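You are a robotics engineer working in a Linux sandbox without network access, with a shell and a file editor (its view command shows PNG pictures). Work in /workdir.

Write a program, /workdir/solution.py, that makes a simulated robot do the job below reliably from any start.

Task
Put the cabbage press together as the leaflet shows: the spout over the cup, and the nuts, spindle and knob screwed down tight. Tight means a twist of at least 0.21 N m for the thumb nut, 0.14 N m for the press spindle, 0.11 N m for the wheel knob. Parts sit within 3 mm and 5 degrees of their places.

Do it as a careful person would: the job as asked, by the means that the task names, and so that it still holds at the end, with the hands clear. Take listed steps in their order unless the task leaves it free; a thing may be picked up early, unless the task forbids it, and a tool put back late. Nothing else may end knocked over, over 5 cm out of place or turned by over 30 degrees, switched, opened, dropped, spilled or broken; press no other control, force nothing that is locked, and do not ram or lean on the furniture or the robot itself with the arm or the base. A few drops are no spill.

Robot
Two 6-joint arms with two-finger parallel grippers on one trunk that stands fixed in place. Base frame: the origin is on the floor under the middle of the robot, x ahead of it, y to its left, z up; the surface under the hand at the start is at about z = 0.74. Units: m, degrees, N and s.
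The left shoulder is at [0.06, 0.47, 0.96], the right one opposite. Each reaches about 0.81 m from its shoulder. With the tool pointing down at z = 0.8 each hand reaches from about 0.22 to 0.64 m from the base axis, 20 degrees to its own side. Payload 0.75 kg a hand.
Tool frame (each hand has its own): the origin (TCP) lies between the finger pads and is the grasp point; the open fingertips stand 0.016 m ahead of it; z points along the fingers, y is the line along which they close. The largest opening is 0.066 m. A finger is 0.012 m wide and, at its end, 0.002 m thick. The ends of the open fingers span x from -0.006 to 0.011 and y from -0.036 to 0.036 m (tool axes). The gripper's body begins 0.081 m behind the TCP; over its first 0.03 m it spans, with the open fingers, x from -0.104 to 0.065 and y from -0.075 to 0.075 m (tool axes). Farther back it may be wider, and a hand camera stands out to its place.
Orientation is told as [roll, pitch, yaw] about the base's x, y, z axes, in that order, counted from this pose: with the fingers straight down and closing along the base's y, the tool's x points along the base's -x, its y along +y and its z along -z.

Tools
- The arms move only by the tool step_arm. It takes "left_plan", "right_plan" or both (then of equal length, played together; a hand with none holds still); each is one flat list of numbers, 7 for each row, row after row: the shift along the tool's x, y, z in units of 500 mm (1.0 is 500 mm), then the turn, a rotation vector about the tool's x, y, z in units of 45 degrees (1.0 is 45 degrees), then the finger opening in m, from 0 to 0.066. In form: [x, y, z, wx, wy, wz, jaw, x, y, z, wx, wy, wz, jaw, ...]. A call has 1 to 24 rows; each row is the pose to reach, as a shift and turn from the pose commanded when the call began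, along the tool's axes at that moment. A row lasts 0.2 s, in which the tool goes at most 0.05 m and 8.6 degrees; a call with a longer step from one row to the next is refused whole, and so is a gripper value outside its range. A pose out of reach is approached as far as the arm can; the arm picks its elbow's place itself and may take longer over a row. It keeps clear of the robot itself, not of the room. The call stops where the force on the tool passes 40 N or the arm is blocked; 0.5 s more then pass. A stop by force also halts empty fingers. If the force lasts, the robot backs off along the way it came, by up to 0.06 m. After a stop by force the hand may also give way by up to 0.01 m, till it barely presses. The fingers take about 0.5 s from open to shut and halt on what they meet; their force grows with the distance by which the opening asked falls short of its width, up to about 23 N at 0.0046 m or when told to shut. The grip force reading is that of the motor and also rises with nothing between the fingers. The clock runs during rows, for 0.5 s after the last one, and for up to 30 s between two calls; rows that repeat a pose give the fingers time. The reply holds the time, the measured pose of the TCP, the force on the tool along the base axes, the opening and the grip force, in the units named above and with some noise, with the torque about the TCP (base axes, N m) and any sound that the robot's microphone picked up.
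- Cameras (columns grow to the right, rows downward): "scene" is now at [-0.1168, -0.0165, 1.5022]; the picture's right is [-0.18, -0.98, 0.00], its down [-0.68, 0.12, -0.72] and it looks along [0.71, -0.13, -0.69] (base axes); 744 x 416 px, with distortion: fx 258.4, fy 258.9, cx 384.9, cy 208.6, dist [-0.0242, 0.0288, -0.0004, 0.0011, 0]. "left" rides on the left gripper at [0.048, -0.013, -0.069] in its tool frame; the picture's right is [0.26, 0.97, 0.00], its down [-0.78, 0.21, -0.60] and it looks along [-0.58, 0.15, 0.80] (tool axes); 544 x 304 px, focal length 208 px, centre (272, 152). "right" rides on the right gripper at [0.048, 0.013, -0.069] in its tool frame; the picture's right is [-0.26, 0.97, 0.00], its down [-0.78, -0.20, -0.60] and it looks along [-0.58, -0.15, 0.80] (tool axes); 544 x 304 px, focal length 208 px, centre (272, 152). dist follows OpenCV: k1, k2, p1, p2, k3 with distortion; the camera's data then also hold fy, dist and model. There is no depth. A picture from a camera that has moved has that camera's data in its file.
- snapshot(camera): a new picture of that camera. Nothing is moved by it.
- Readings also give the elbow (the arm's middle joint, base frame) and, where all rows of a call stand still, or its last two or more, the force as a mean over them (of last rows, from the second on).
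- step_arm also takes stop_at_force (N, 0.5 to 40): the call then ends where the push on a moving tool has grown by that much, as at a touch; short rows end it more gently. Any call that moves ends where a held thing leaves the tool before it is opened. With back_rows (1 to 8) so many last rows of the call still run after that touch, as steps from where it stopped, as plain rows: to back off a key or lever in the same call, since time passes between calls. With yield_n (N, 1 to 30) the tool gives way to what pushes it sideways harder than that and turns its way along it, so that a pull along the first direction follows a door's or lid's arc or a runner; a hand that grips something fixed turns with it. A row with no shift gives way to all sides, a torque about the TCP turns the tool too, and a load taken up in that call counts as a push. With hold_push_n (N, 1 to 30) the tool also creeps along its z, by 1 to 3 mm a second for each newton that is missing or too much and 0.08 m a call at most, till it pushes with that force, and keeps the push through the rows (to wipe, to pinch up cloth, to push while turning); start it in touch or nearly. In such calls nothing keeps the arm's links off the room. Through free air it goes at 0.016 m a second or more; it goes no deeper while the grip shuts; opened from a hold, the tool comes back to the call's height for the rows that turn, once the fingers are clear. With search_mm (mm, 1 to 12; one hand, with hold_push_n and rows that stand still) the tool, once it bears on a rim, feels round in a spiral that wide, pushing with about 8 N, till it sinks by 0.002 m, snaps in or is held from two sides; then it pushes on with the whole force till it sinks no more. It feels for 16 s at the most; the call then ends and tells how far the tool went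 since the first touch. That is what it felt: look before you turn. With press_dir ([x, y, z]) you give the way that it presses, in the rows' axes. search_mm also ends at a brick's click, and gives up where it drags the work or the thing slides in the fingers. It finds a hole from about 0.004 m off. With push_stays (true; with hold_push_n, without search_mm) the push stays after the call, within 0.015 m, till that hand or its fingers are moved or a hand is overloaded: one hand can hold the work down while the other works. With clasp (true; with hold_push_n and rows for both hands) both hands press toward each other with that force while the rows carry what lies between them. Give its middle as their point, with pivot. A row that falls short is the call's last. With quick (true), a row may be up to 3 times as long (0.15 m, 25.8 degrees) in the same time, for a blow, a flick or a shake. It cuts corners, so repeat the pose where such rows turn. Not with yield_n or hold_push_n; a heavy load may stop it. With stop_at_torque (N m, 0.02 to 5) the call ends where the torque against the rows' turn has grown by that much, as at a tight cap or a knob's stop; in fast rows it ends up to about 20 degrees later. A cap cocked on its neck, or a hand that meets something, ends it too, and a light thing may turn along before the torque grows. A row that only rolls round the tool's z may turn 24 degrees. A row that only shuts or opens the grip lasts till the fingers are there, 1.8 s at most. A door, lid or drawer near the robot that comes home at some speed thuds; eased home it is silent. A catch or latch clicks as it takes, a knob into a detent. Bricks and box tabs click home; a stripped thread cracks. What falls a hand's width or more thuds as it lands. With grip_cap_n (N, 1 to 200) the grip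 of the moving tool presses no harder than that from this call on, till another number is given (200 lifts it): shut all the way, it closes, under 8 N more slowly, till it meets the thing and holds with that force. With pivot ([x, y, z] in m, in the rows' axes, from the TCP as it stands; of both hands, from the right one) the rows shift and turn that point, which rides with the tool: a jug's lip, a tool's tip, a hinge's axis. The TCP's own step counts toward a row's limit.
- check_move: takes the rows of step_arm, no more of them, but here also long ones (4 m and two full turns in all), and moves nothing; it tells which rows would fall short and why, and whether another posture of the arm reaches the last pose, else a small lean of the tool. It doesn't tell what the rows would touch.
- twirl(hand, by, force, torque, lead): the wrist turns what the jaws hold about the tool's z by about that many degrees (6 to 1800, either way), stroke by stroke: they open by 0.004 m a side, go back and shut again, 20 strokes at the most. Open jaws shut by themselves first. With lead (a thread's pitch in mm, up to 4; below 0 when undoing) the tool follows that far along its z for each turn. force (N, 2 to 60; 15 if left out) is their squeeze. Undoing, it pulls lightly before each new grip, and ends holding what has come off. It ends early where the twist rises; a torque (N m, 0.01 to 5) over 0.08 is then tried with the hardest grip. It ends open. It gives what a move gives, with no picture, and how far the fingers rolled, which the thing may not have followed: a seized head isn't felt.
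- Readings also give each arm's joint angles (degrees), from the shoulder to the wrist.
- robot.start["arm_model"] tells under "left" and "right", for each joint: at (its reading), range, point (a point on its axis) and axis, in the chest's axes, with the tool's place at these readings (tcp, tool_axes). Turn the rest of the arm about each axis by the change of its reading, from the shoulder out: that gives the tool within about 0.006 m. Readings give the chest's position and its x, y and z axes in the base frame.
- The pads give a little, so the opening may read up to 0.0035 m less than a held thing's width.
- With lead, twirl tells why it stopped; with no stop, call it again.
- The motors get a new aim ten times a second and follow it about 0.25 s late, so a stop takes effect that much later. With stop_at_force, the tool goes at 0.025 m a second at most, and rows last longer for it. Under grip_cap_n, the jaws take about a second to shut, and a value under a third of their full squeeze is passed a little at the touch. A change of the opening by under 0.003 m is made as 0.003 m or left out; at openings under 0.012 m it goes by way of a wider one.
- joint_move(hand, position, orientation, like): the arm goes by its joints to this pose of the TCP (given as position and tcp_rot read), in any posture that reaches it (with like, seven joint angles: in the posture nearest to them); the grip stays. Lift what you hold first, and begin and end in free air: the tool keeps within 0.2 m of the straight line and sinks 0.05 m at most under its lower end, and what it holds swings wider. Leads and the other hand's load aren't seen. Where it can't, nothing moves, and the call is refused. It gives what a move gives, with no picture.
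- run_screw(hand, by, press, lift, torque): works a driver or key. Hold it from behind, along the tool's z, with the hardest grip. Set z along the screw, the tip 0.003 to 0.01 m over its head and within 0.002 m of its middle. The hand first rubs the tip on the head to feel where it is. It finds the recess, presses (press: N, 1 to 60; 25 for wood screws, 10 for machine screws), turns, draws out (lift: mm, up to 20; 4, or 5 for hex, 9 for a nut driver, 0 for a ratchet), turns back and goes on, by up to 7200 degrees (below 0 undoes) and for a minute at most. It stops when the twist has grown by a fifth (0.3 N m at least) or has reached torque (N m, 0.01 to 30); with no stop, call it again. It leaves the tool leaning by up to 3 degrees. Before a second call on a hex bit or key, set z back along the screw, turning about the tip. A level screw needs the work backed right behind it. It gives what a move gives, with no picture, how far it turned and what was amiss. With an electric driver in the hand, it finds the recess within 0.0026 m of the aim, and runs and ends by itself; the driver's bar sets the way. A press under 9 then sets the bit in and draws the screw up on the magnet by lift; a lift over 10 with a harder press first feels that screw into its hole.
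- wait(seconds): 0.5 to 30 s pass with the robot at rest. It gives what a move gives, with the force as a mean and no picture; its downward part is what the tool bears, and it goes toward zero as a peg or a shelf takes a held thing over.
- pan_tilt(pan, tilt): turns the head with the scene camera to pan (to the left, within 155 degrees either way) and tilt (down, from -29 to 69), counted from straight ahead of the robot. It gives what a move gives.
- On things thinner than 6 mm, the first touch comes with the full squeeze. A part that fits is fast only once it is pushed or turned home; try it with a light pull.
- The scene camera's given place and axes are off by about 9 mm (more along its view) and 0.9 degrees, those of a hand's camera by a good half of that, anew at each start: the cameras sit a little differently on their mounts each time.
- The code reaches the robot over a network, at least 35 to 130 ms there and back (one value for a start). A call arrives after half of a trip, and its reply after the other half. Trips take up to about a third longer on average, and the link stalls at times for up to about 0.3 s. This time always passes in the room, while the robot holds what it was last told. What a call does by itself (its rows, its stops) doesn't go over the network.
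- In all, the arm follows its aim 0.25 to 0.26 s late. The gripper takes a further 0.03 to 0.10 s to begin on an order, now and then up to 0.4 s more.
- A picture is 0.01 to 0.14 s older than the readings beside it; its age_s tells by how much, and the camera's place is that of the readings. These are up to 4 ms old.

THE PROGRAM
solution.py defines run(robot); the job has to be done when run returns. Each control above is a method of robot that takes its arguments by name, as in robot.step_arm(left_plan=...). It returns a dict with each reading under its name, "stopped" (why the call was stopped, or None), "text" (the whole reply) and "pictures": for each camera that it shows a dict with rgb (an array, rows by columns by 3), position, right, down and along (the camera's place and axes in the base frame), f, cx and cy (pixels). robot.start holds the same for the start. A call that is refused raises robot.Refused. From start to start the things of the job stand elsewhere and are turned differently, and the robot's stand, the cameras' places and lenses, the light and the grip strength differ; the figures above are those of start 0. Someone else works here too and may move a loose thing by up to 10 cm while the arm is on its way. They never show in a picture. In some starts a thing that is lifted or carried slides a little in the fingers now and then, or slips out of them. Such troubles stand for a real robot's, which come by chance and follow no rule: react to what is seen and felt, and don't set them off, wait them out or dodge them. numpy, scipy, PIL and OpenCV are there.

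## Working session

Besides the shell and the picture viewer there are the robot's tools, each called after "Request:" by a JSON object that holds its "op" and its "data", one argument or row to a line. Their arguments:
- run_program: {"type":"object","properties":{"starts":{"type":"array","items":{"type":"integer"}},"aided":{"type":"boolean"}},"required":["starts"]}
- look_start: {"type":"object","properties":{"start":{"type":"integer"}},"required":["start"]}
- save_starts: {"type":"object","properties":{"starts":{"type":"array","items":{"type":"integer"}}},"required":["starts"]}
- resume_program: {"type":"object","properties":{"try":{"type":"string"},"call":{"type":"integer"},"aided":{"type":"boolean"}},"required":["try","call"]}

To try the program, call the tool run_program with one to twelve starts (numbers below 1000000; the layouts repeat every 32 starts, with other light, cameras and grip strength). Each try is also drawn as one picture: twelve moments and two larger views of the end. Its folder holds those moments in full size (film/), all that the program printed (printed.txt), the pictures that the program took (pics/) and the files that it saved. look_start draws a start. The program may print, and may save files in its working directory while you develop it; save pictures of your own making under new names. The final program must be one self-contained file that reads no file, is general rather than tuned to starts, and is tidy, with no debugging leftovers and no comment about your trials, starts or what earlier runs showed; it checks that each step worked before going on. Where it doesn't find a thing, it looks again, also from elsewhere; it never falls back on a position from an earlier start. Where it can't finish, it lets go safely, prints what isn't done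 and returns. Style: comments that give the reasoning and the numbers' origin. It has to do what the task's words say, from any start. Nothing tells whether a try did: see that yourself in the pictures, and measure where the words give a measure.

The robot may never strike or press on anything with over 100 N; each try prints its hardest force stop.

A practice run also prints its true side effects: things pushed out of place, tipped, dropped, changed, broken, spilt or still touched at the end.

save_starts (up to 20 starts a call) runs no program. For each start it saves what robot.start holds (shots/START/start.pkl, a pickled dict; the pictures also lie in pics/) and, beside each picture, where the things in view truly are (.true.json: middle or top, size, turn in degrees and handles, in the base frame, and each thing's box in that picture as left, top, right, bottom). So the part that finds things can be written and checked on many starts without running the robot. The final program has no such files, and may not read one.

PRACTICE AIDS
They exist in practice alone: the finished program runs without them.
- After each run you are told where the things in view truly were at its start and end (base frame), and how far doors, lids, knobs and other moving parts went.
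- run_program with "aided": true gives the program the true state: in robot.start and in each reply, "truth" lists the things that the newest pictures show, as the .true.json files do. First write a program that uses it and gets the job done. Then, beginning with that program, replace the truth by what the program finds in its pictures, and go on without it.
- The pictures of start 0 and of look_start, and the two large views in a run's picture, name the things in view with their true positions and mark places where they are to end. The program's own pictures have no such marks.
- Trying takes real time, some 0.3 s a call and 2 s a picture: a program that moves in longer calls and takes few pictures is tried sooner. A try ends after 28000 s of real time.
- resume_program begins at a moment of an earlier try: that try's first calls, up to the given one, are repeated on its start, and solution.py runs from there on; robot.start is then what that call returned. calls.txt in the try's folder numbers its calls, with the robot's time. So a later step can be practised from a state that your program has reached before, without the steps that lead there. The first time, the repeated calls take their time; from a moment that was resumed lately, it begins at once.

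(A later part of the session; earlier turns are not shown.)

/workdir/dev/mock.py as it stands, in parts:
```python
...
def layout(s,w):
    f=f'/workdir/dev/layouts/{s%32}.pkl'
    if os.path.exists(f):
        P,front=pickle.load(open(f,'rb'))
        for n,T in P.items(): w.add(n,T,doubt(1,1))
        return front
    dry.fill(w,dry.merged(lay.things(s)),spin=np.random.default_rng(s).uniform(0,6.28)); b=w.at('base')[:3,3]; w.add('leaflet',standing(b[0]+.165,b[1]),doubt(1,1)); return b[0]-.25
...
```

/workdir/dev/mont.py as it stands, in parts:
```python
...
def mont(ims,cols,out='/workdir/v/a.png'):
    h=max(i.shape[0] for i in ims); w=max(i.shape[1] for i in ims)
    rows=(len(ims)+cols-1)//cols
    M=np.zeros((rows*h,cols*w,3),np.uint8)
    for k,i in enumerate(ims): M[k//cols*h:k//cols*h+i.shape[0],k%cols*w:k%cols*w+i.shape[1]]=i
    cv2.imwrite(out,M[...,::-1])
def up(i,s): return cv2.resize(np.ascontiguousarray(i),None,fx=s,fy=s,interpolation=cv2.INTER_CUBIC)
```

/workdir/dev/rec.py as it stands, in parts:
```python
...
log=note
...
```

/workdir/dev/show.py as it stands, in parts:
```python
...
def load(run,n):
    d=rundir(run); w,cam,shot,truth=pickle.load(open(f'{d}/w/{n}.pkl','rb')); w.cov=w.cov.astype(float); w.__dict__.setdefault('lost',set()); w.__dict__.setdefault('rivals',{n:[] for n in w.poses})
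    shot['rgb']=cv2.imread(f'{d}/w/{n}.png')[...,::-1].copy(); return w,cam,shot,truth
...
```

```bash
cd /workdir/src; cat m_search.py
```

```text
from k_screws import *

# ----------------------------------------------------------------------------
# Finding things. The scene camera sees the whole kit but only at 4 mm a pixel, so it gives leads;
# a part counts as found once the hands' cameras have seen it from near, and from two sides.
# ----------------------------------------------------------------------------

Lead = namedtuple('Lead', 'score name pose')         # one with no name is just a place to look at
ON_BOARD = {'sleeve left': (-60, 0, 11.3), 'sleeve right': (-5, 0, 11.3), 'spindle': (55, 0, 1)}     # pegs and socket, in mm
# Large things first: what they cover is then ruled out for the small ones.
SEARCH_ORDER = ('board', 'basket', 'pan', 'beam', 'plunger', 'wheel', 'sleeve left', 'sleeve right',
                'cup', 'knob', 'spindle', 'nut left', 'nut right')
BRASS = ('spindle', 'nut left', 'nut right')         # from afar these look alike
CELL = 0.1                               # within a square this wide a part looks the same but for a shift
SURE_FIT, FAIR_FIT = 0.62, 0.48          # a near view of a part mostly fits better than the first, a look-alike worse
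MOST_LOOKS = 80


def rests(kind, tumbled):
    """The poses over the origin in which a part may lie, as far as they look different: a list for each way of lying."""
    yaws = dict(base=range(-30, 31, 10), leaflet=range(-12, 13, 4), beam=range(0, 180, 10), board=range(0, 360, 10))
    upright = [standing(0, 0, yaw * DEG) for yaw in yaws.get(kind, [0])]
    if kind not in ON_SIDE or kind in SQUAT and not tumbled:
        return [upright]
    yaws = dict(spindle=range(0, 360, 20), sleeve=range(0, 180, 10))
    sideways = [lying(kind, ON_SIDE[kind], yaw) for yaw in yaws.get(kind, range(0, 180, 30))]
    if not tumbled:                      # as the kit is laid out, the sleeves are on their pegs
        return [sideways] * (kind == 'spindle')
    return [sideways] + [[lying(kind, lean)] for lean in SQUAT.get(kind, [0])]


def spot_of(name, T):
    """The middle of a part's axis."""
    return carry(T, MIDDLE[kind_of(name)] * EZ)


def levels(solids, spots, side):
    """The heights at which solids are met over some spots, from above (side 1) or from below (-1)."""
    eye = spots.mean(0) + 20 * side * EZ
    return eye[2] - side * first_hits(solids, eye, unit(spots - eye))[0]


def squares(low, high):
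    return [(x, y, 0) for x in np.arange(low[0], high[0], CELL) + CELL / 2 for y in np.arange(low[1], high[1], CELL) + CELL / 2]


class Search:
    def __init__(self, arms, eyes):
        self.arms, self.eyes, self.world = arms, eyes, arms.world
        self.area = (0.25, -0.3), (0.75, 0.4)            # at first, all that both arms might reach
        self.tumbled, self.bar = False, FAIR_FIT         # whether parts may lie anyhow; the fit that a find needs
        self.last, self.visited = {}, []                 # where each lost part was; the points looked at
        self.unsure = {}                 # for each part that only one picture has shown: that line of sight, and the looks since

    def niches(self, name):
        """The poses of a part on the board's pegs or in its socket and, if it was lost there, along its guide in the press."""
        world, kind = self.world, kind_of(name)
        poses = [world.at('board') @ pose(np.multiply(place, MM)) for part, place in ON_BOARD.items()
                 if kind_of(part) == kind and 'board' not in world.lost]
        if name in self.last and name in SEATS:
            seat, deepest = seats(name, world.at('base'))[0], THREADS[kind].length if kind in THREADS else 0
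            if size((seat - self.last[name])[:2, 3]) < 0.05:
                poses += [shifted(seat, height * MM * EZ) for height in np.arange(-deepest, SEATS[name].entry + 1, 8)]
        return poses

    def in_niche(self, name, T):
        return lean_of(T) < 20 * DEG and any(size((T - niche)[:3, 3]) < 0.01 for niche in self.niches(name))

    def clash(self, name, T, alike=False):
        """The share of a part at that pose that lies in known things; with alike, in those that could be taken for it."""
        others = {other: P for other, P in standing_parts(self.world, name).items()
                  if not alike or kind_of(other) == kind_of(name) or {name, other} <= {*BRASS}}
        skin = moved(T, SKIN[kind_of(name)] * [1, 1, 1, 0])
        return np.mean(Room(self.world, None, others, floor=False).gaps(skin[:, None]) < 1 * MM)

    def vacant(self, name, T):
        """Whether a part at that pose is within the kit's area, or near where it was, and in no other thing's place."""
        spot, (low, high) = spot_of(name, T)[:2], self.area
        within = (spot > low).all() and (spot < high).all() or name in ('base', 'leaflet')
        moved_off = name in self.last and spot[0] > low[0] and size(spot - self.last[name][:2, 3]) < 0.13
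        return bool((within or moved_off) and self.clash(name, T, self.in_niche(name, T)) < 0.16)

    def may_perch(self, name):
        return name == 'spindle' or self.tumbled and name in SEATS

    def plausible(self, name, T):
        """Whether a part could be at that pose, or on top of what is there."""
        return self.vacant(name, T) or self.may_perch(name) and self.clash(name, T, True) < 0.3 and self.vacant(name, shifted(T, 0.02 * EZ))

    def propped(self, camera, name, T):
        """The pose that looks much the same to a camera, but rests on the low things under it with its middle as low as can be."""
        world, kind, middle = self.world, kind_of(name), spot_of(name, T)
        steps = np.arange(-BOUND[kind], BOUND[kind], 3 * MM)
        arms = np.stack(np.meshgrid(steps, steps, 0), -1).reshape(-1, 3)
        bottoms = levels(world.solids(name, T), middle + arms, -1)
        arms, bottoms = arms[np.isfinite(bottoms)], bottoms[np.isfinite(bottoms)]
        ways = np.array([] if kind in SQUAT else [unit(T[:3, 2] * [1, 1, 0])] if lean_of(T) > 20 * DEG else [EX, EY]).reshape(-1, 3)
        solids = [pair for other in standing_parts(world, name) for pair in world.solids(other)]
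        ray, lift = -self.sight(camera, name, T), 0
        for _ in range(3):
            tops = levels(solids, middle + arms + lift * ray / ray[2], 1)
            needs = np.where(tops < TABLE + 0.04, np.maximum(tops, TABLE), TABLE) - bottoms
            lift, *slopes = linprog(np.eye(1 + len(ways))[0], -np.c_[np.ones(len(arms)), arms @ ways.T], -needs, bounds=(-0.6, 0.6)).x
        return pose(middle + lift * ray / ray[2], turn(np.cross(np.arctan(slopes) @ ways, EZ))) @ shifted(T, -middle)

    def bedded(self, camera, name, T):
        """The ways in which a part may lie that looks as at pose T: (pose, whether its lean and height are in doubt)."""
        ways = [(T, name == 'spindle' if lean_of(T) > 20 * DEG else T[2, 3] > TABLE + 0.012)]
        if self.may_perch(name) and not self.in_niche(name, T) and self.clash(name, T) > 0.02:
            ways = ways * self.vacant(name, T) + [(self.propped(camera, name, T), True)]
        return ways

    def shown(self, camera, picture, name, T):
        """The share of a part at that pose that is in the picture and not hidden by other things."""
        eye, skin = self.world.at(camera + ' camera'), SKIN[kind_of(name)]
        points = carry(T, skin[::1 + len(skin) // 60, :3])
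        depth = first_hits(self.world.scenery(camera + ' camera', name), eye[:3, 3], unit(points - eye[:3, 3]))[0]
        free = depth > np.linalg.norm(points - eye[:3, 3], axis=1) - 0.012
        return np.mean(free & picture.inside(picture.pixels(carry(inverse(eye), points))))

    def sight(self, camera, name, T):
        return unit(spot_of(name, T) - self.world.at(camera + ' camera')[:3, 3])

    def odds(self, name, T):
        """The edges of known things feign parts, so a lead on them counts for less; so does one far from where the part was."""
        far = size((spot_of(name, T) - self.last.get(name, T)[:3, 3])[:2]) if name in self.last else 0
        return (1 if self.vacant(name, T) else 0.8) * (0.6 + 0.4 * np.exp(-(far / 0.16) ** 2))

    def scan(self, camera, picture, name, poses, spots, width=CELL):
        """Where the picture looks most like a part in one of these poses, within squares round some spots: leads, the best first."""
        world, eye, leads, distinct = self.world, self.world.at(camera + ' camera'), [], []
        fingers, coarse = world.solids(camera) if camera in HANDS else (), BOUND[kind_of(name)] > 0.08 and len(poses) > 1
        for spot in spots:
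            # Edges are blurred by as much as the steps between the trial poses move them.
            pixel = size(eye[:3, 3] - spot - TABLE * EZ) / picture.focal[0]
            blur = 2 ** int(np.clip(np.rint(np.log2((7 if coarse else 3.5) * MM / pixel)), 0, 2))
            steps = np.arange(-width / 2, width / 2, pixel * (0.8 * blur + 0.4))
            shifts = np.stack(np.meshgrid(steps, steps, 0), -1).reshape(-1, 3)
            for T in (shifted(T, spot) for T in poses):
                edges = Edges(picture, eye, world.solids(name, T), fingers, 3 * blur)
                if len(edges) >= 8:
                    at = edges.at + np.einsum('eij,tj->tei', edges.motion(eye, T[:3, 3])[..., :3], shifts)
                    colours = edges.colours(at) ** 0.7
                    likely = np.flatnonzero(colours > max(0.5 * colours.max(), 0.1))
                    scores = colours[likely] * edges.support(at[likely], blur) * min(1, len(edges) / 15)
                    leads += [Lead(scores[k], name, shifted(T, shifts[likely[k]])) for k in np.argsort(-scores)[:10] if scores[k] > 0.1]
        for lead in sorted(leads, key=lambda lead: -lead.score):
            if len(distinct) < 25 and all(np.abs(lead.pose - other.pose)[:3].max(0) @ (0, 0, 0.02, 1) > 0.02
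                                          or lead.pose[:3, 1] @ other.pose[:3, 1] < -0.5 for other in distinct):
                distinct.append(lead)
        leads = [lead._replace(score=lead.score * self.odds(*lead[1:])) for lead in distinct if self.plausible(*lead[1:])]
        return sorted(leads, key=lambda lead: -lead.score)

    def spun(self, camera, picture, name, T):
        """A round part's pose with the yaw at which its spout or spokes show best."""
        def support(T):
            solids, first = self.world.solids(name, T), DETAIL[name]
            edges = Edges(picture, self.world.at(camera + ' camera'), solids[first:], solids[:first], 2)
            return edges.support(edges.at, 1) * len(edges) / (len(edges) + 8) if len(edges) else 0
        return max((T @ pose(axes=about(2, yaw * DEG)) for yaw in np.arange(0, 360 if name == 'pan' else 120, 2)), key=support)

    def prove(self, camera, picture, name, poses):
        """Fit a part from each of these poses; if the best fit is good, the part is taken to be there."""
        world, trials = self.world, []

        def fit_from(T, askew):
            swing, yaw = passed_on(pose(spot_of(name, T)), T), 8 if lean_of(T) > 20 * DEG else 4
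            slack = doubt(np.array([4, 4, 3]), 7) if askew else doubt(np.array([4, 4, 0.3]), np.array([0.2, 0.2, yaw]))
            world.add(name, T, swing @ slack @ swing.T)
            return Fit(world, camera + ' camera', picture, name).run()

        for T, askew in [way for T in poses for way in self.bedded(camera, name, T)]:
            fit = fit_from(T, askew)
            if fit.count and name in ('pan', 'wheel'):
                fit = fit_from(self.spun(camera, picture, name, fit.result()), askew)
            fit.count >= 28 and fit.worth() > 0.4 and note(f'        prove {name}: q={fit.quality:.2f} d={fit.worth():.2f} c={fit.colours():.2f} n={fit.count} ev={fit.evidence():.0f}', middle_of(name, fit.result()), round(yaw_of(fit.result()) / DEG), 'lean', round(lean_of(fit.result()) / DEG), 'x', round(float(fit.crosswise()), 2), 'askew' * bool(askew), 'CLASH' * (not self.vacant(name, fit.result())))  #dev
            if fit.count >= 28 and fit.worth() > (self.bar if camera in HANDS else FAIR_FIT) and fit.colours() > 0.12:
                trials += [(fit, askew)] * self.vacant(name, fit.result())
        if not trials:
            return False
        fit, askew = max(trials, key=lambda trial: trial[0].evidence() - 30 * (trial[0].quality - trial[0].worth()))
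        fit_from(fit.expected, askew)
        fit.absorb()
        world.lost.discard(name)
        if camera in HANDS:
            self.unsure[name] = [self.sight(camera, name, world.at(name))]
            if self.may_perch(name):
                world.suspect(name)
                self.eyes.weigh(camera, picture, name)
        return True

    def leads(self, camera, picture, name):
        """The best leads to a part in one picture."""
        eye, (low, high), best = inverse(self.world.at(camera + ' camera')), self.area, []
        if name in self.last:            # it may have rolled or been pushed out of the kit's area
            low, high = np.minimum(low, (low[0], self.last[name][1, 3] - 0.1)), np.maximum(high, self.last[name][:2, 3] + 0.1)
        spots = [spot for spot in squares(low, high) if picture.inside(picture.pixels(carry(eye, spot + TABLE * EZ)), -15)]
        for poses in rests(kind_of(name), self.tumbled):
            leads = (lead for lead in self.scan(camera, picture, name, poses, spots) if self.shown(camera, picture, name, lead.pose) > 0.25)
            best += islice(leads, 3 if name in BRASS or self.tumbled else 2)
        return sorted(best, key=lambda lead: -lead.score)[:5]

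    def follow(self, camera, picture, lead):
        """Search the picture closely round a lead."""
        spot = spot_of(lead.name, lead.pose) * [1, 1, 0]
        for name in BRASS if lead.name in BRASS else [lead.name]:
            if name in self.world.lost:
                width = 0.08 if name == 'beam' else 0.06 if self.may_perch(name) else 0.04
                scans = (self.scan(camera, picture, name, poses, [spot], width) for poses in rests(kind_of(name), self.tumbled))
                poses = [near.pose for scan in scans for near in scan[:3]]
                self.prove(camera, picture, name, [T for T in poses if self.bar < SURE_FIT or self.shown(camera, picture, name, T) > 0.5])

    def visits_to(self, point):
        return sum(size((point - other)[:2]) < 0.025 for other in self.visited)

    def visit(self, point, far=0.26, side=None):
        """A near picture of a point, by the hand that gets there best: (hand, picture), or None.

        Unless a side is given, the first look at a point is from above and later ones are from anywhere.
        """
        slant, aside = self.world.random.uniform((20, -80), (45, 80)) if self.visits_to(point) else (15, None)
        slant, aside = (35, 50 * side) if side else (slant, aside)
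        self.visited.append(point)
        for hand in sorted(HANDS, key=lambda hand: range_to(hand, point)):
            if self.eyes.face(hand, point, far, slant * DEG, aside and heading_to(hand, point) + aside * DEG):
                return hand, self.eyes.picture(hand)
        return None

    def confirm(self, camera, picture, wanted=None):
        """Fit the known parts. One that was seen only once is sure when a near view from another side shows it as well."""
        for name in standing_parts(self.world, 'leaflet'):
            fit, sight = self.eyes.fit(camera, picture, name), self.sight(camera, name, self.world.at(name))
            if name in self.unsure and (name == wanted or sight @ self.unsure[name][0] < np.cos(20 * DEG)):
                if fit.count >= 28 and fit.worth() > FAIR_FIT - 0.04 and self.vacant(name, self.world.at(name)):
                    note('   SURE', name, round(float(fit.worth()), 2), fit.count)  #dev
                    del self.unsure[name]

    def second_look(self):
        """Look at a part that was seen only once, from the other side; after three looks in vain it is lost again."""
        name, looks = next(iter(self.unsure.items()))
        point = spot_of(name, self.world.at(name))
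        heading = min((point - SHOULDER[hand] for hand in HANDS), key=size)
        side = np.copysign(1, np.cross(looks[0], heading)[2]) * (1, -1, 0.01)[len(looks) - 1]
        looks.append(side)
        view = self.visit(point, 0.2, side)
        if view:
            self.confirm(*view, name)
        if name in self.unsure and len(looks) > 3:
            note('   REFUTED', name)  #dev
            del self.unsure[name]
            self.world.lost.add(name)
        return view

    def clues(self, overview):
        """Batches of leads, each worked out when those before have run dry."""
        def from_scene():
            return [lead for name in SEARCH_ORDER if name in lost for lead in self.leads('scene', overview, name)]

        def places(poses):
            return [Lead(1, None, T) for T in poses]

        lost, (low, high), self.bar = self.world.lost, self.area, SURE_FIT
        yield places(standing(*T[:2, 3]) for name, T in self.last.items() if name in lost)
        yield from_scene()
        for _ in range(2):
            for name in SEARCH_ORDER:
                if name in lost:
                    yield places(shifted(T, MIDDLE[kind_of(name)] * EZ) for T in self.niches(name)[::-2][:2])
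        self.bar = FAIR_FIT
        yield from_scene()
        if not self.tumbled:
            self.tumbled = True
            yield from_scene()
        grid = [standing(x, y) for x in np.linspace(low[0] + 0.08, high[0] - 0.08, 3) for y in np.linspace(low[1] + 0.08, high[1] - 0.08, 5)]
        yield 2 * places(sorted(grid, key=lambda T: min((size((T - P)[:2, 3]) for P in self.last.values()), default=0)))

    def comb(self, camera, picture, due):
        """Look for the lost parts in a near picture, at their leads, in their niches and all over; returns new leads."""
        lost, fresh = self.world.lost, []
        for lead in due:
            if lead.name in lost and self.plausible(lead.name, lead.pose) and (lead is due[0] or self.shown(camera, picture, *lead[1:]) > 0.9):
                self.follow(camera, picture, lead)
        for name in (name for name in SEARCH_ORDER if name in lost):
            self.prove(camera, picture, name, [T for T in self.niches(name) if self.vacant(name, T) and self.shown(camera, picture, name, T) > 0.4])
        for name in SEARCH_ORDER:
            if name in lost and (len(lost) < 3 or all(lead.name != name for lead in due[1:])):
                for lead in self.leads(camera, picture, name)[:5 if len(lost) < 3 else 3]:
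                    if lead.score > 0.22 and name in lost:
                        self.follow(camera, picture, lead)
                        fresh.append(lead)
        return fresh

    def find(self, overview):
        """Find all lost parts: by the leads, and when those run out by looking over the table square by square."""
        world, leads, batches = self.world, [], self.clues(overview)
        self.last = {name: self.last.get(name, world.at(name)) for name in world.lost if name in world.poses}
        self.visited, self.unsure = [], {}
        while world.lost or self.unsure:
            due = [lead for lead in leads if lead.name in world.lost and self.visits_to(spot_of(*lead[1:])) < 2 and self.plausible(*lead[1:])]
            due += [lead for lead in leads if lead.name is None and world.lost]
            note('LEADS', [(lead.name, round(float(lead.score), 2), *lead.pose[:2, 3].round(2).tolist()) for lead in due[:12]], world.lost, list(self.unsure))  #dev
            batch = [] if due or self.unsure else next(batches, None)
            if batch is None or len(self.visited) > MOST_LOOKS:
                missing = ', the '.join(sorted(world.lost | set(self.unsure)))
                world.lost.update(name for name in loose_parts(world) if name != 'leaflet')          # one may have been taken for another
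                raise Trouble(f'not found: the {missing}')
            view, leads = None, [lead for lead in leads if not due or lead is not due[0]] + batch
            if due:
                view = self.visit(spot_of(*due[0][1:]) if due[0].name else due[0].pose[:3, 3])
                if view:
                    self.confirm(*view)
            elif self.unsure:
                view = self.second_look()
            if view:
                leads += self.comb(*view, due)
        self.last, self.tumbled = {}, True

    def overview(self):
        """The scene camera's picture, with both arms out of its way."""
        for hand in HANDS:
            self.arms.travel(hand, PARK[hand])
            self.arms.grip(hand, WIDE)   # shut fingers would hide the middle of the hand's pictures
        return self.eyes.picture('scene')

    def spot_large(self, overview, name, low, high):
        """Find a thing that is large enough for the scene camera alone."""
        self.world.lost.add(name)
        leads = self.scan('scene', overview, name, rests(name, False)[0], squares(low, high))
        return self.prove('scene', overview, name, [lead.pose for lead in leads[:3]])

    def find_fingers(self, hand):
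        """A hand's own fingers tell how its camera is mounted.

        One picture can be matched in two ways, about 8 mm apart; pictures at several openings cannot.
        """
        fits = []
        for opening in (0.04, 0.015, WIDE):
            self.arms.grip(hand, opening)
            fits.append(Fit(self.world, hand + ' camera', self.eyes.picture(hand), hand))
        steps = {tuple(np.rint(step[:3] / (3 * MM))): step for step in (fit.run().step for fit in fits * 5)}
        best = max(steps.values(), key=lambda step: sum(fit.refine(step).quality for fit in fits))
        note('   FINGERS', hand, [((step[:3] / MM).round().tolist(), round(sum(fit.refine(step).quality for fit in fits), 2)) for step in steps.values()])  #dev
        max((fit.refine(best) for fit in fits), key=lambda fit: fit.quality).absorb()

    def calibrate(self, hand):
        """Views of the base from all round tell an arm's joint offsets."""
        middle, seen = self.world.at('base')[:3, 3] + 0.05 * EZ, []
        for far, slant, aside in ((0.33, 35, 0), (0.27, 45, -45), (0.27, 45, 45), (0.22, 25, 0), (0.25, 60, 0)):
            if self.eyes.face(hand, middle, far, slant * DEG, heading_to(hand, middle) + aside * DEG):
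                if not seen:
                    self.find_fingers(hand)
                seen.append('base' in self.eyes.look(hand, 'base', hand))
        if sum(seen) < 3:
            raise Trouble(f'the {hand} camera does not find the base')

    def front_edge(self, overview):
        """The x of the table's near edge, or of what hides it: the first line across that is an edge nearly all along."""
        base, eye = self.world.at('base')[:3, 3], inverse(self.world.at('scene camera'))
        xs, ys = np.arange(base[0] - 0.125, PLATFORM.high[0], -2 * MM), base[1] + np.linspace(-0.3, 0.3, 60)
        colours = overview.sample(overview.pixels(carry(eye, np.stack(np.meshgrid(xs, ys, TABLE, indexing='ij'), -1)[:, :, 0])))
        steps = np.percentile(np.linalg.norm(colours[3:] - colours[:-3], axis=-1) / (colours[:-3].mean(-1) + 0.1), 30, axis=1)
        return xs[np.argmax(np.r_[steps, np.inf] > 0.2) + 2]

    def survey(self):
        """Find the whole kit; returns the x of the table's near edge."""
        world, arms = self.world, self.arms
        world.lost.update(SEARCH_ORDER)
        self.tumbled = False
        for hand in HANDS:
            arms.glide(hand, shifted(world.at(hand), max(PARK[hand][2, 3] - world.at(hand)[2, 3], 0.01) * EZ), 0.03, free=True)
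        for pan, tilt in ((0, 50), (-10, 45), (10, 55)):
            arms.call('pan_tilt', pan=pan, tilt=tilt)
            overview = self.overview()
            world.add('scene camera', overview.told, doubt(9, 0.9))
            if self.spot_large(overview, 'base', *self.area):
                break
        else:
            raise Trouble('not found: the base')
        x, y = world.at('base')[:2, 3]
        if not self.spot_large(overview, 'leaflet', (x + 0.08, y - 0.2), (x + 0.3, y + 0.2)):
            world.forget('leaflet')
        for hand in HANDS:
            self.calibrate(hand)
        front = self.front_edge(overview)
        self.area = (front, y - 0.44), (min(x + 0.28, 0.78), y + 0.47)
        self.find(overview)
        for kind in ('nut', 'sleeve'):
            if world.at(kind + ' left')[1, 3] < world.at(kind + ' right')[1, 3]:
                world.swap(kind + ' left', kind + ' right')
        note_survey(world, front)  #dev
        return front

    def update(self):
        """After a trouble: see where the press stands, and find what is no longer where it was."""
        world, overview = self.world, self.overview()
        x, y = world.at('base')[:2, 3]
        if not self.eyes.fit('scene', overview, 'base').holds() and not self.spot_large(overview, 'base', (x - 0.15, y - 0.15), (x + 0.15, y + 0.15)):
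            world.add('base', standing(x, y), doubt(np.array([10, 10, 0.3]), np.array([0.2, 0.2, 4])))
            world.lost.discard('base')
            raise Trouble('not found: the base')
        for name in loose_parts(world):
            if name != 'leaflet' and self.eyes.fit('scene', overview, name).fails() and self.shown('scene', overview, name, world.at(name)) > 0.8:
                world.lost.add(name)
        self.find(overview)
```

```bash
cd /workdir/runs/058_start184; grep -n TRUTH log.txt | head -3 | cut -c1-1500; cat printed.txt | tail -5; ls pics | head -80; ls film
```

```text
000_left.json
000_left.png
000_right.json
000_right.png
000_scene.json
000_scene.png
011_scene.json
011_scene.png
015_left.json
015_left.png
017_left.json
017_left.png
019_left.json
019_left.png
020_left.json
020_left.png
023_left.json
023_left.png
026_left.json
026_left.png
028_left.json
028_left.png
030_left.json
030_left.png
036_right.json
036_right.png
038_right.json
038_right.png
040_right.json
040_right.png
041_right.json
041_right.png
045_right.json
045_right.png
049_right.json
049_right.png
051_right.json
051_right.png
054_right.json
054_right.png
057_right.json
057_right.png
059_left.json
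059_left.png
062_right.json
062_right.png
064_right.json
064_right.png
067_right.json
067_right.png
069_left.json
069_left.png
072_right.json
072_right.png
074_right.json
074_right.png
077_left.json
077_left.png
081_left.json
081_left.png
084_left.json
084_left.png
087_right.json
087_right.png
089_right.json
089_right.png
091_right.json
091_right.png
094_right.json
094_right.png
096_left.json
096_left.png
098_left.json
098_left.png
101_right.json
101_right.png
104_right.json
104_right.png
107_right.json
107_right.png
00_0s.png
01_24s.png
02_43s.png
03_68s.png
04_86s.png
05_134s.png
06_160s.png
07_179s.png
08_214s.png
09_263s.png
10_304s.png
11_349s.png
```

View /workdir/runs/058_start184/film.png

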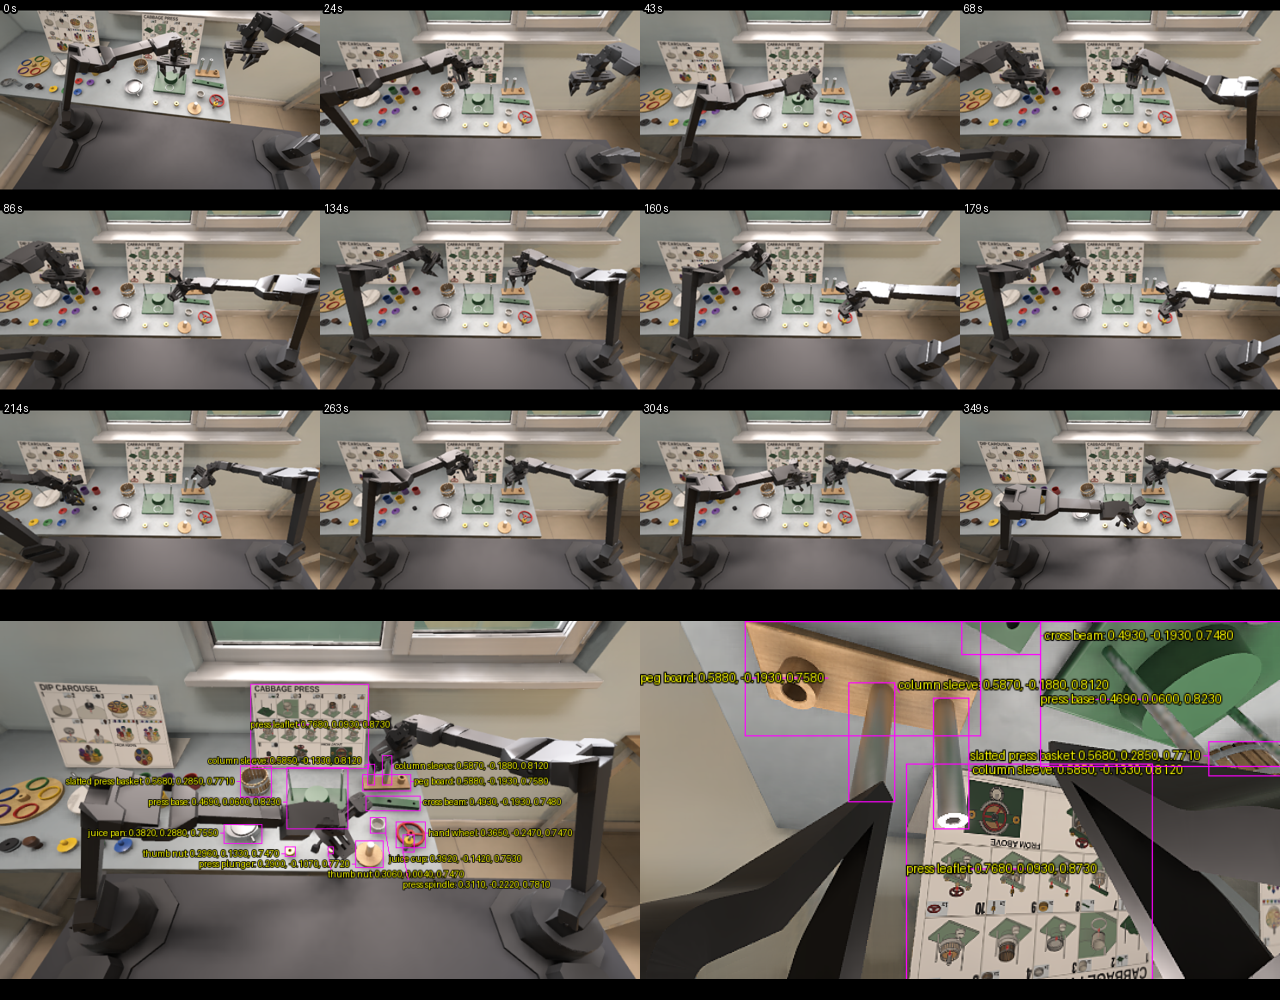

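```bash
cd /workdir/dev; cat show.py | head -60; python3 - <<'E'
import pickle
d=pickle.load(open('/workdir/runs/058_start184/layout.pkl','rb'))
print(type(d), d.keys() if hasattr(d,'keys') else '')
E
ls /workdir/shots | head -50; sed -n 160,185p ../runs/058_start184/log.txt | cut -c1-200
```

```text
"""show.py RUN N [N...] : draws the model (as the filter had it before the picture, or after fits with -f) over pictures"""
import sys,glob; sys.path[:0]=['/workdir/dev','/workdir/src']
from rec import *
from i_eyes import *
from mont import mont,up
def rundir(r): return sorted(glob.glob(f'/workdir/runs/{r}*'))[0]
def load(run,n):
    d=rundir(run); w,cam,shot,truth=pickle.load(open(f'{d}/w/{n}.pkl','rb')); w.cov=w.cov.astype(float); w.__dict__.setdefault('lost',set()); w.__dict__.setdefault('rivals',{n:[] for n in w.poses})
    shot['rgb']=cv2.imread(f'{d}/w/{n}.png')[...,::-1].copy(); return w,cam,shot,truth
def overlay(w,cam,shot,s=2,names=None,im=None):
    pic=Picture(shot); im=up(shot['rgb'],s) if im is None else im
    for n in names if names is not None else w.parts()+list(HANDS):
        e=Edges(pic,w.at(cam+' camera'),w.solids(n),w.scenery(cam+' camera',n),4)
        for u in e.at: cv2.circle(im,tuple(((u+0.5)*s-0.5).round().astype(int)),1,(255,0,255) if n not in HANDS else (0,255,255),-1)
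    return im
if __name__=='__main__':
    a=[x for x in sys.argv[1:] if not x.startswith('-')]; ims=[]; s=1.5 if len(a)>3 else 2
    for n in a[1:]:
        w,cam,shot,_=load(a[0],n)
        im=up(shot['rgb'],s) if '-r' in sys.argv or cam+' camera' not in w.poses else overlay(w,cam,shot,s)
        cv2.putText(im,f'{n} {cam}',(4,16),0,.55,(255,255,0),2); ims.append(im)
    mont(ims,min(2,len(ims)))
<class 'tuple'> 
0
1
10
1000
11
12
13
14
15
16
17
18
19
2
20
21
22
23
24
25
26
27
28
29
3
30
31
32
33
36
4
49
5
56
6
7
8
9
        prove spindle: q=0.42 d=0.42 c=0.21 n=61 ev=-14 [ 0.307 -0.235  0.753] 40 lean 82 x 0.4 askew 
        prove nut left: q=0.62 d=0.62 c=0.08 n=46 ev=12 [ 0.319 -0.224  0.746] 0 lean 0 x 0.53  
        prove nut right: q=0.64 d=0.64 c=0.08 n=46 ev=13 [ 0.319 -0.224  0.746] 0 lean 0 x 0.53  
        prove spindle: q=0.40 d=0.40 c=0.22 n=62 ev=-15 [ 0.307 -0.235  0.753] 39 lean 83 x 0.38 askew 
        prove nut left: q=0.64 d=0.64 c=0.03 n=46 ev=13 [ 0.32  -0.224  0.746] 0 lean 0 x 0.6  
        prove nut right: q=0.66 d=0.66 c=0.02 n=46 ev=14 [ 0.32  -0.224  0.746] 0 lean 0 x 0.61  
        prove spindle: q=0.46 d=0.46 c=0.22 n=68 ev=-12 [ 0.307 -0.235  0.753] 40 lean 83 x 0.43 askew 
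        prove nut left: q=0.61 d=0.61 c=0.08 n=46 ev=12 [ 0.319 -0.224  0.746] 0 lean 0 x 0.53  
        prove nut right: q=0.60 d=0.60 c=0.08 n=46 ev=11 [ 0.319 -0.224  0.746] 0 lean 0 x 0.53  
LEADS [('spindle', 0.19, 0.3, -0.19), ('spindle', 0.17, 0.33, -0.28), ('nut left', 0.12, 0.62, 0.26), ('nut right', 0.12, 0.62, 0.26), ('board', 0.24, 0.53, 0.3)] {'sleeve right', 'spindle', 'sleeve l
travel right [ 0.274 -0.214  0.93 ] spare 20.0 rows 4
      #59 t=154.9  R n=4 p=[ 273.2 -213.6  929.7] F=[5.1, 5.5, -0.1] w=66.0/0.1   
      #60 picture right
        fit base: ok  q=0.78 n=163 sur=1 step=[-0.4  0.7  0.2  0.   0.   0.2]
        fit basket: out of sight
        fit pan: out of sight
        fit cup: ok  q=0.50 n=67 sur=0 step=[-0.3 -0.  -0.2  0.   0.  -0. ]
        fit knob: out of sight
        fit beam: ok  q=0.69 n=120 sur=0 step=[ 0.1  0.  -0.  -0.1 -0.1  0. ]
        fit plunger: ok  q=0.69 n=107 sur=2 step=[ 0.5  0.2 -0.1 -0.   0.1  0. ]
        fit wheel: ok  q=0.71 n=240 sur=0 step=[ 0.  0.  0.  0.  0. -0.]
        prove spindle: q=0.48 d=0.48 c=0.26 n=66 ev=10 [ 0.327 -0.225  0.762] 180 lean 57 x 0.43 askew 
        prove spindle: q=0.40 d=0.40 c=0.53 n=77 ev=-1 [ 0.312 -0.226  0.754] 0 lean 81 x 0.34 askew 
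        prove spindle: q=0.40 d=0.40 c=0.52 n=78 ev=-1 [ 0.312 -0.226  0.754] 2 lean 81 x 0.33 askew 
        prove spindle: q=0.48 d=0.48 c=0.24 n=67 ev=10 [ 0.327 -0.225  0.762] -179 lean 57 x 0.44 askew 
LEADS [('nut left', 0.12, 0.62, 0.26), ('nut right', 0.12, 0.62, 0.26), ('board', 0.24, 0.53, 0.3)] {'sleeve right', 'spindle', 'sleeve left', 'nut left', 'nut right', 'board'} ['pan', 'wheel', 'cup',
```

```bash
cd /workdir/dev; export OMP_NUM_THREADS=1 OPENBLAS_NUM_THREADS=1; python3 - <<'E'
import sys; sys.path[:0]=['/workdir/dev','/workdir/src']
from show import *
import glob,re
ims=[]
ns=[int(re.findall(r'#(\d+) picture',l)[0]) for l in open('/workdir/runs/058_start184/log.txt').readlines()[140:180] if ' picture ' in l]
print(ns)
for n in ns[:4]:
    w,cam,shot,truth=load('058_start184',n)
    ims.append(up(shot['rgb'],2))
mont(ims,2)
import json
for s in (24,56):
    for f in glob.glob(f'/workdir/shots/{s}/pics/*.true.json'):
        d=json.load(open(f))
        for t in (d if isinstance(d,list) else d.get('things',d)):
            if 'spindle' in str(t): print(s,f[-22:],t)
E
```

```text
[58, 60]
24 cs/000_scene.true.json {'name': 'press spindle', 'centre': [0.311, -0.222, 0.781], 'size': [0.028, 0.028, 0.082], 'yaw': 6.0, 'tilt': 0, 'foot_top_z': [0.74, 0.822], 'box': [516, 204, 534, 225]}
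24 cs/000_right.true.json {'name': 'press spindle', 'centre': [0.311, -0.222, 0.781], 'size': [0.028, 0.028, 0.082], 'yaw': 6.0, 'tilt': 0, 'foot_top_z': [0.74, 0.822], 'box': [235, 38, 255, 60]}
24 ics/000_left.true.json {'name': 'press spindle', 'centre': [0.311, -0.222, 0.781], 'size': [0.028, 0.028, 0.082], 'yaw': 6.0, 'tilt': 0, 'foot_top_z': [0.74, 0.822]}
56 cs/000_scene.true.json {'name': 'press spindle', 'centre': [0.311, -0.222, 0.781], 'size': [0.028, 0.028, 0.082], 'yaw': 6.0, 'tilt': 0, 'foot_top_z': [0.74, 0.822], 'box': [483, 211, 496, 230]}
56 cs/000_right.true.json {'name': 'press spindle', 'centre': [0.311, -0.222, 0.781], 'size': [0.028, 0.028, 0.082], 'yaw': 6.0, 'tilt': 0, 'foot_top_z': [0.74, 0.822], 'box': [274, 0, 294, 23]}
56 ics/000_left.true.json {'name': 'press spindle', 'centre': [0.311, -0.222, 0.781], 'size': [0.028, 0.028, 0.082], 'yaw': 6.0, 'tilt': 0, 'foot_top_z': [0.74, 0.822]}
```

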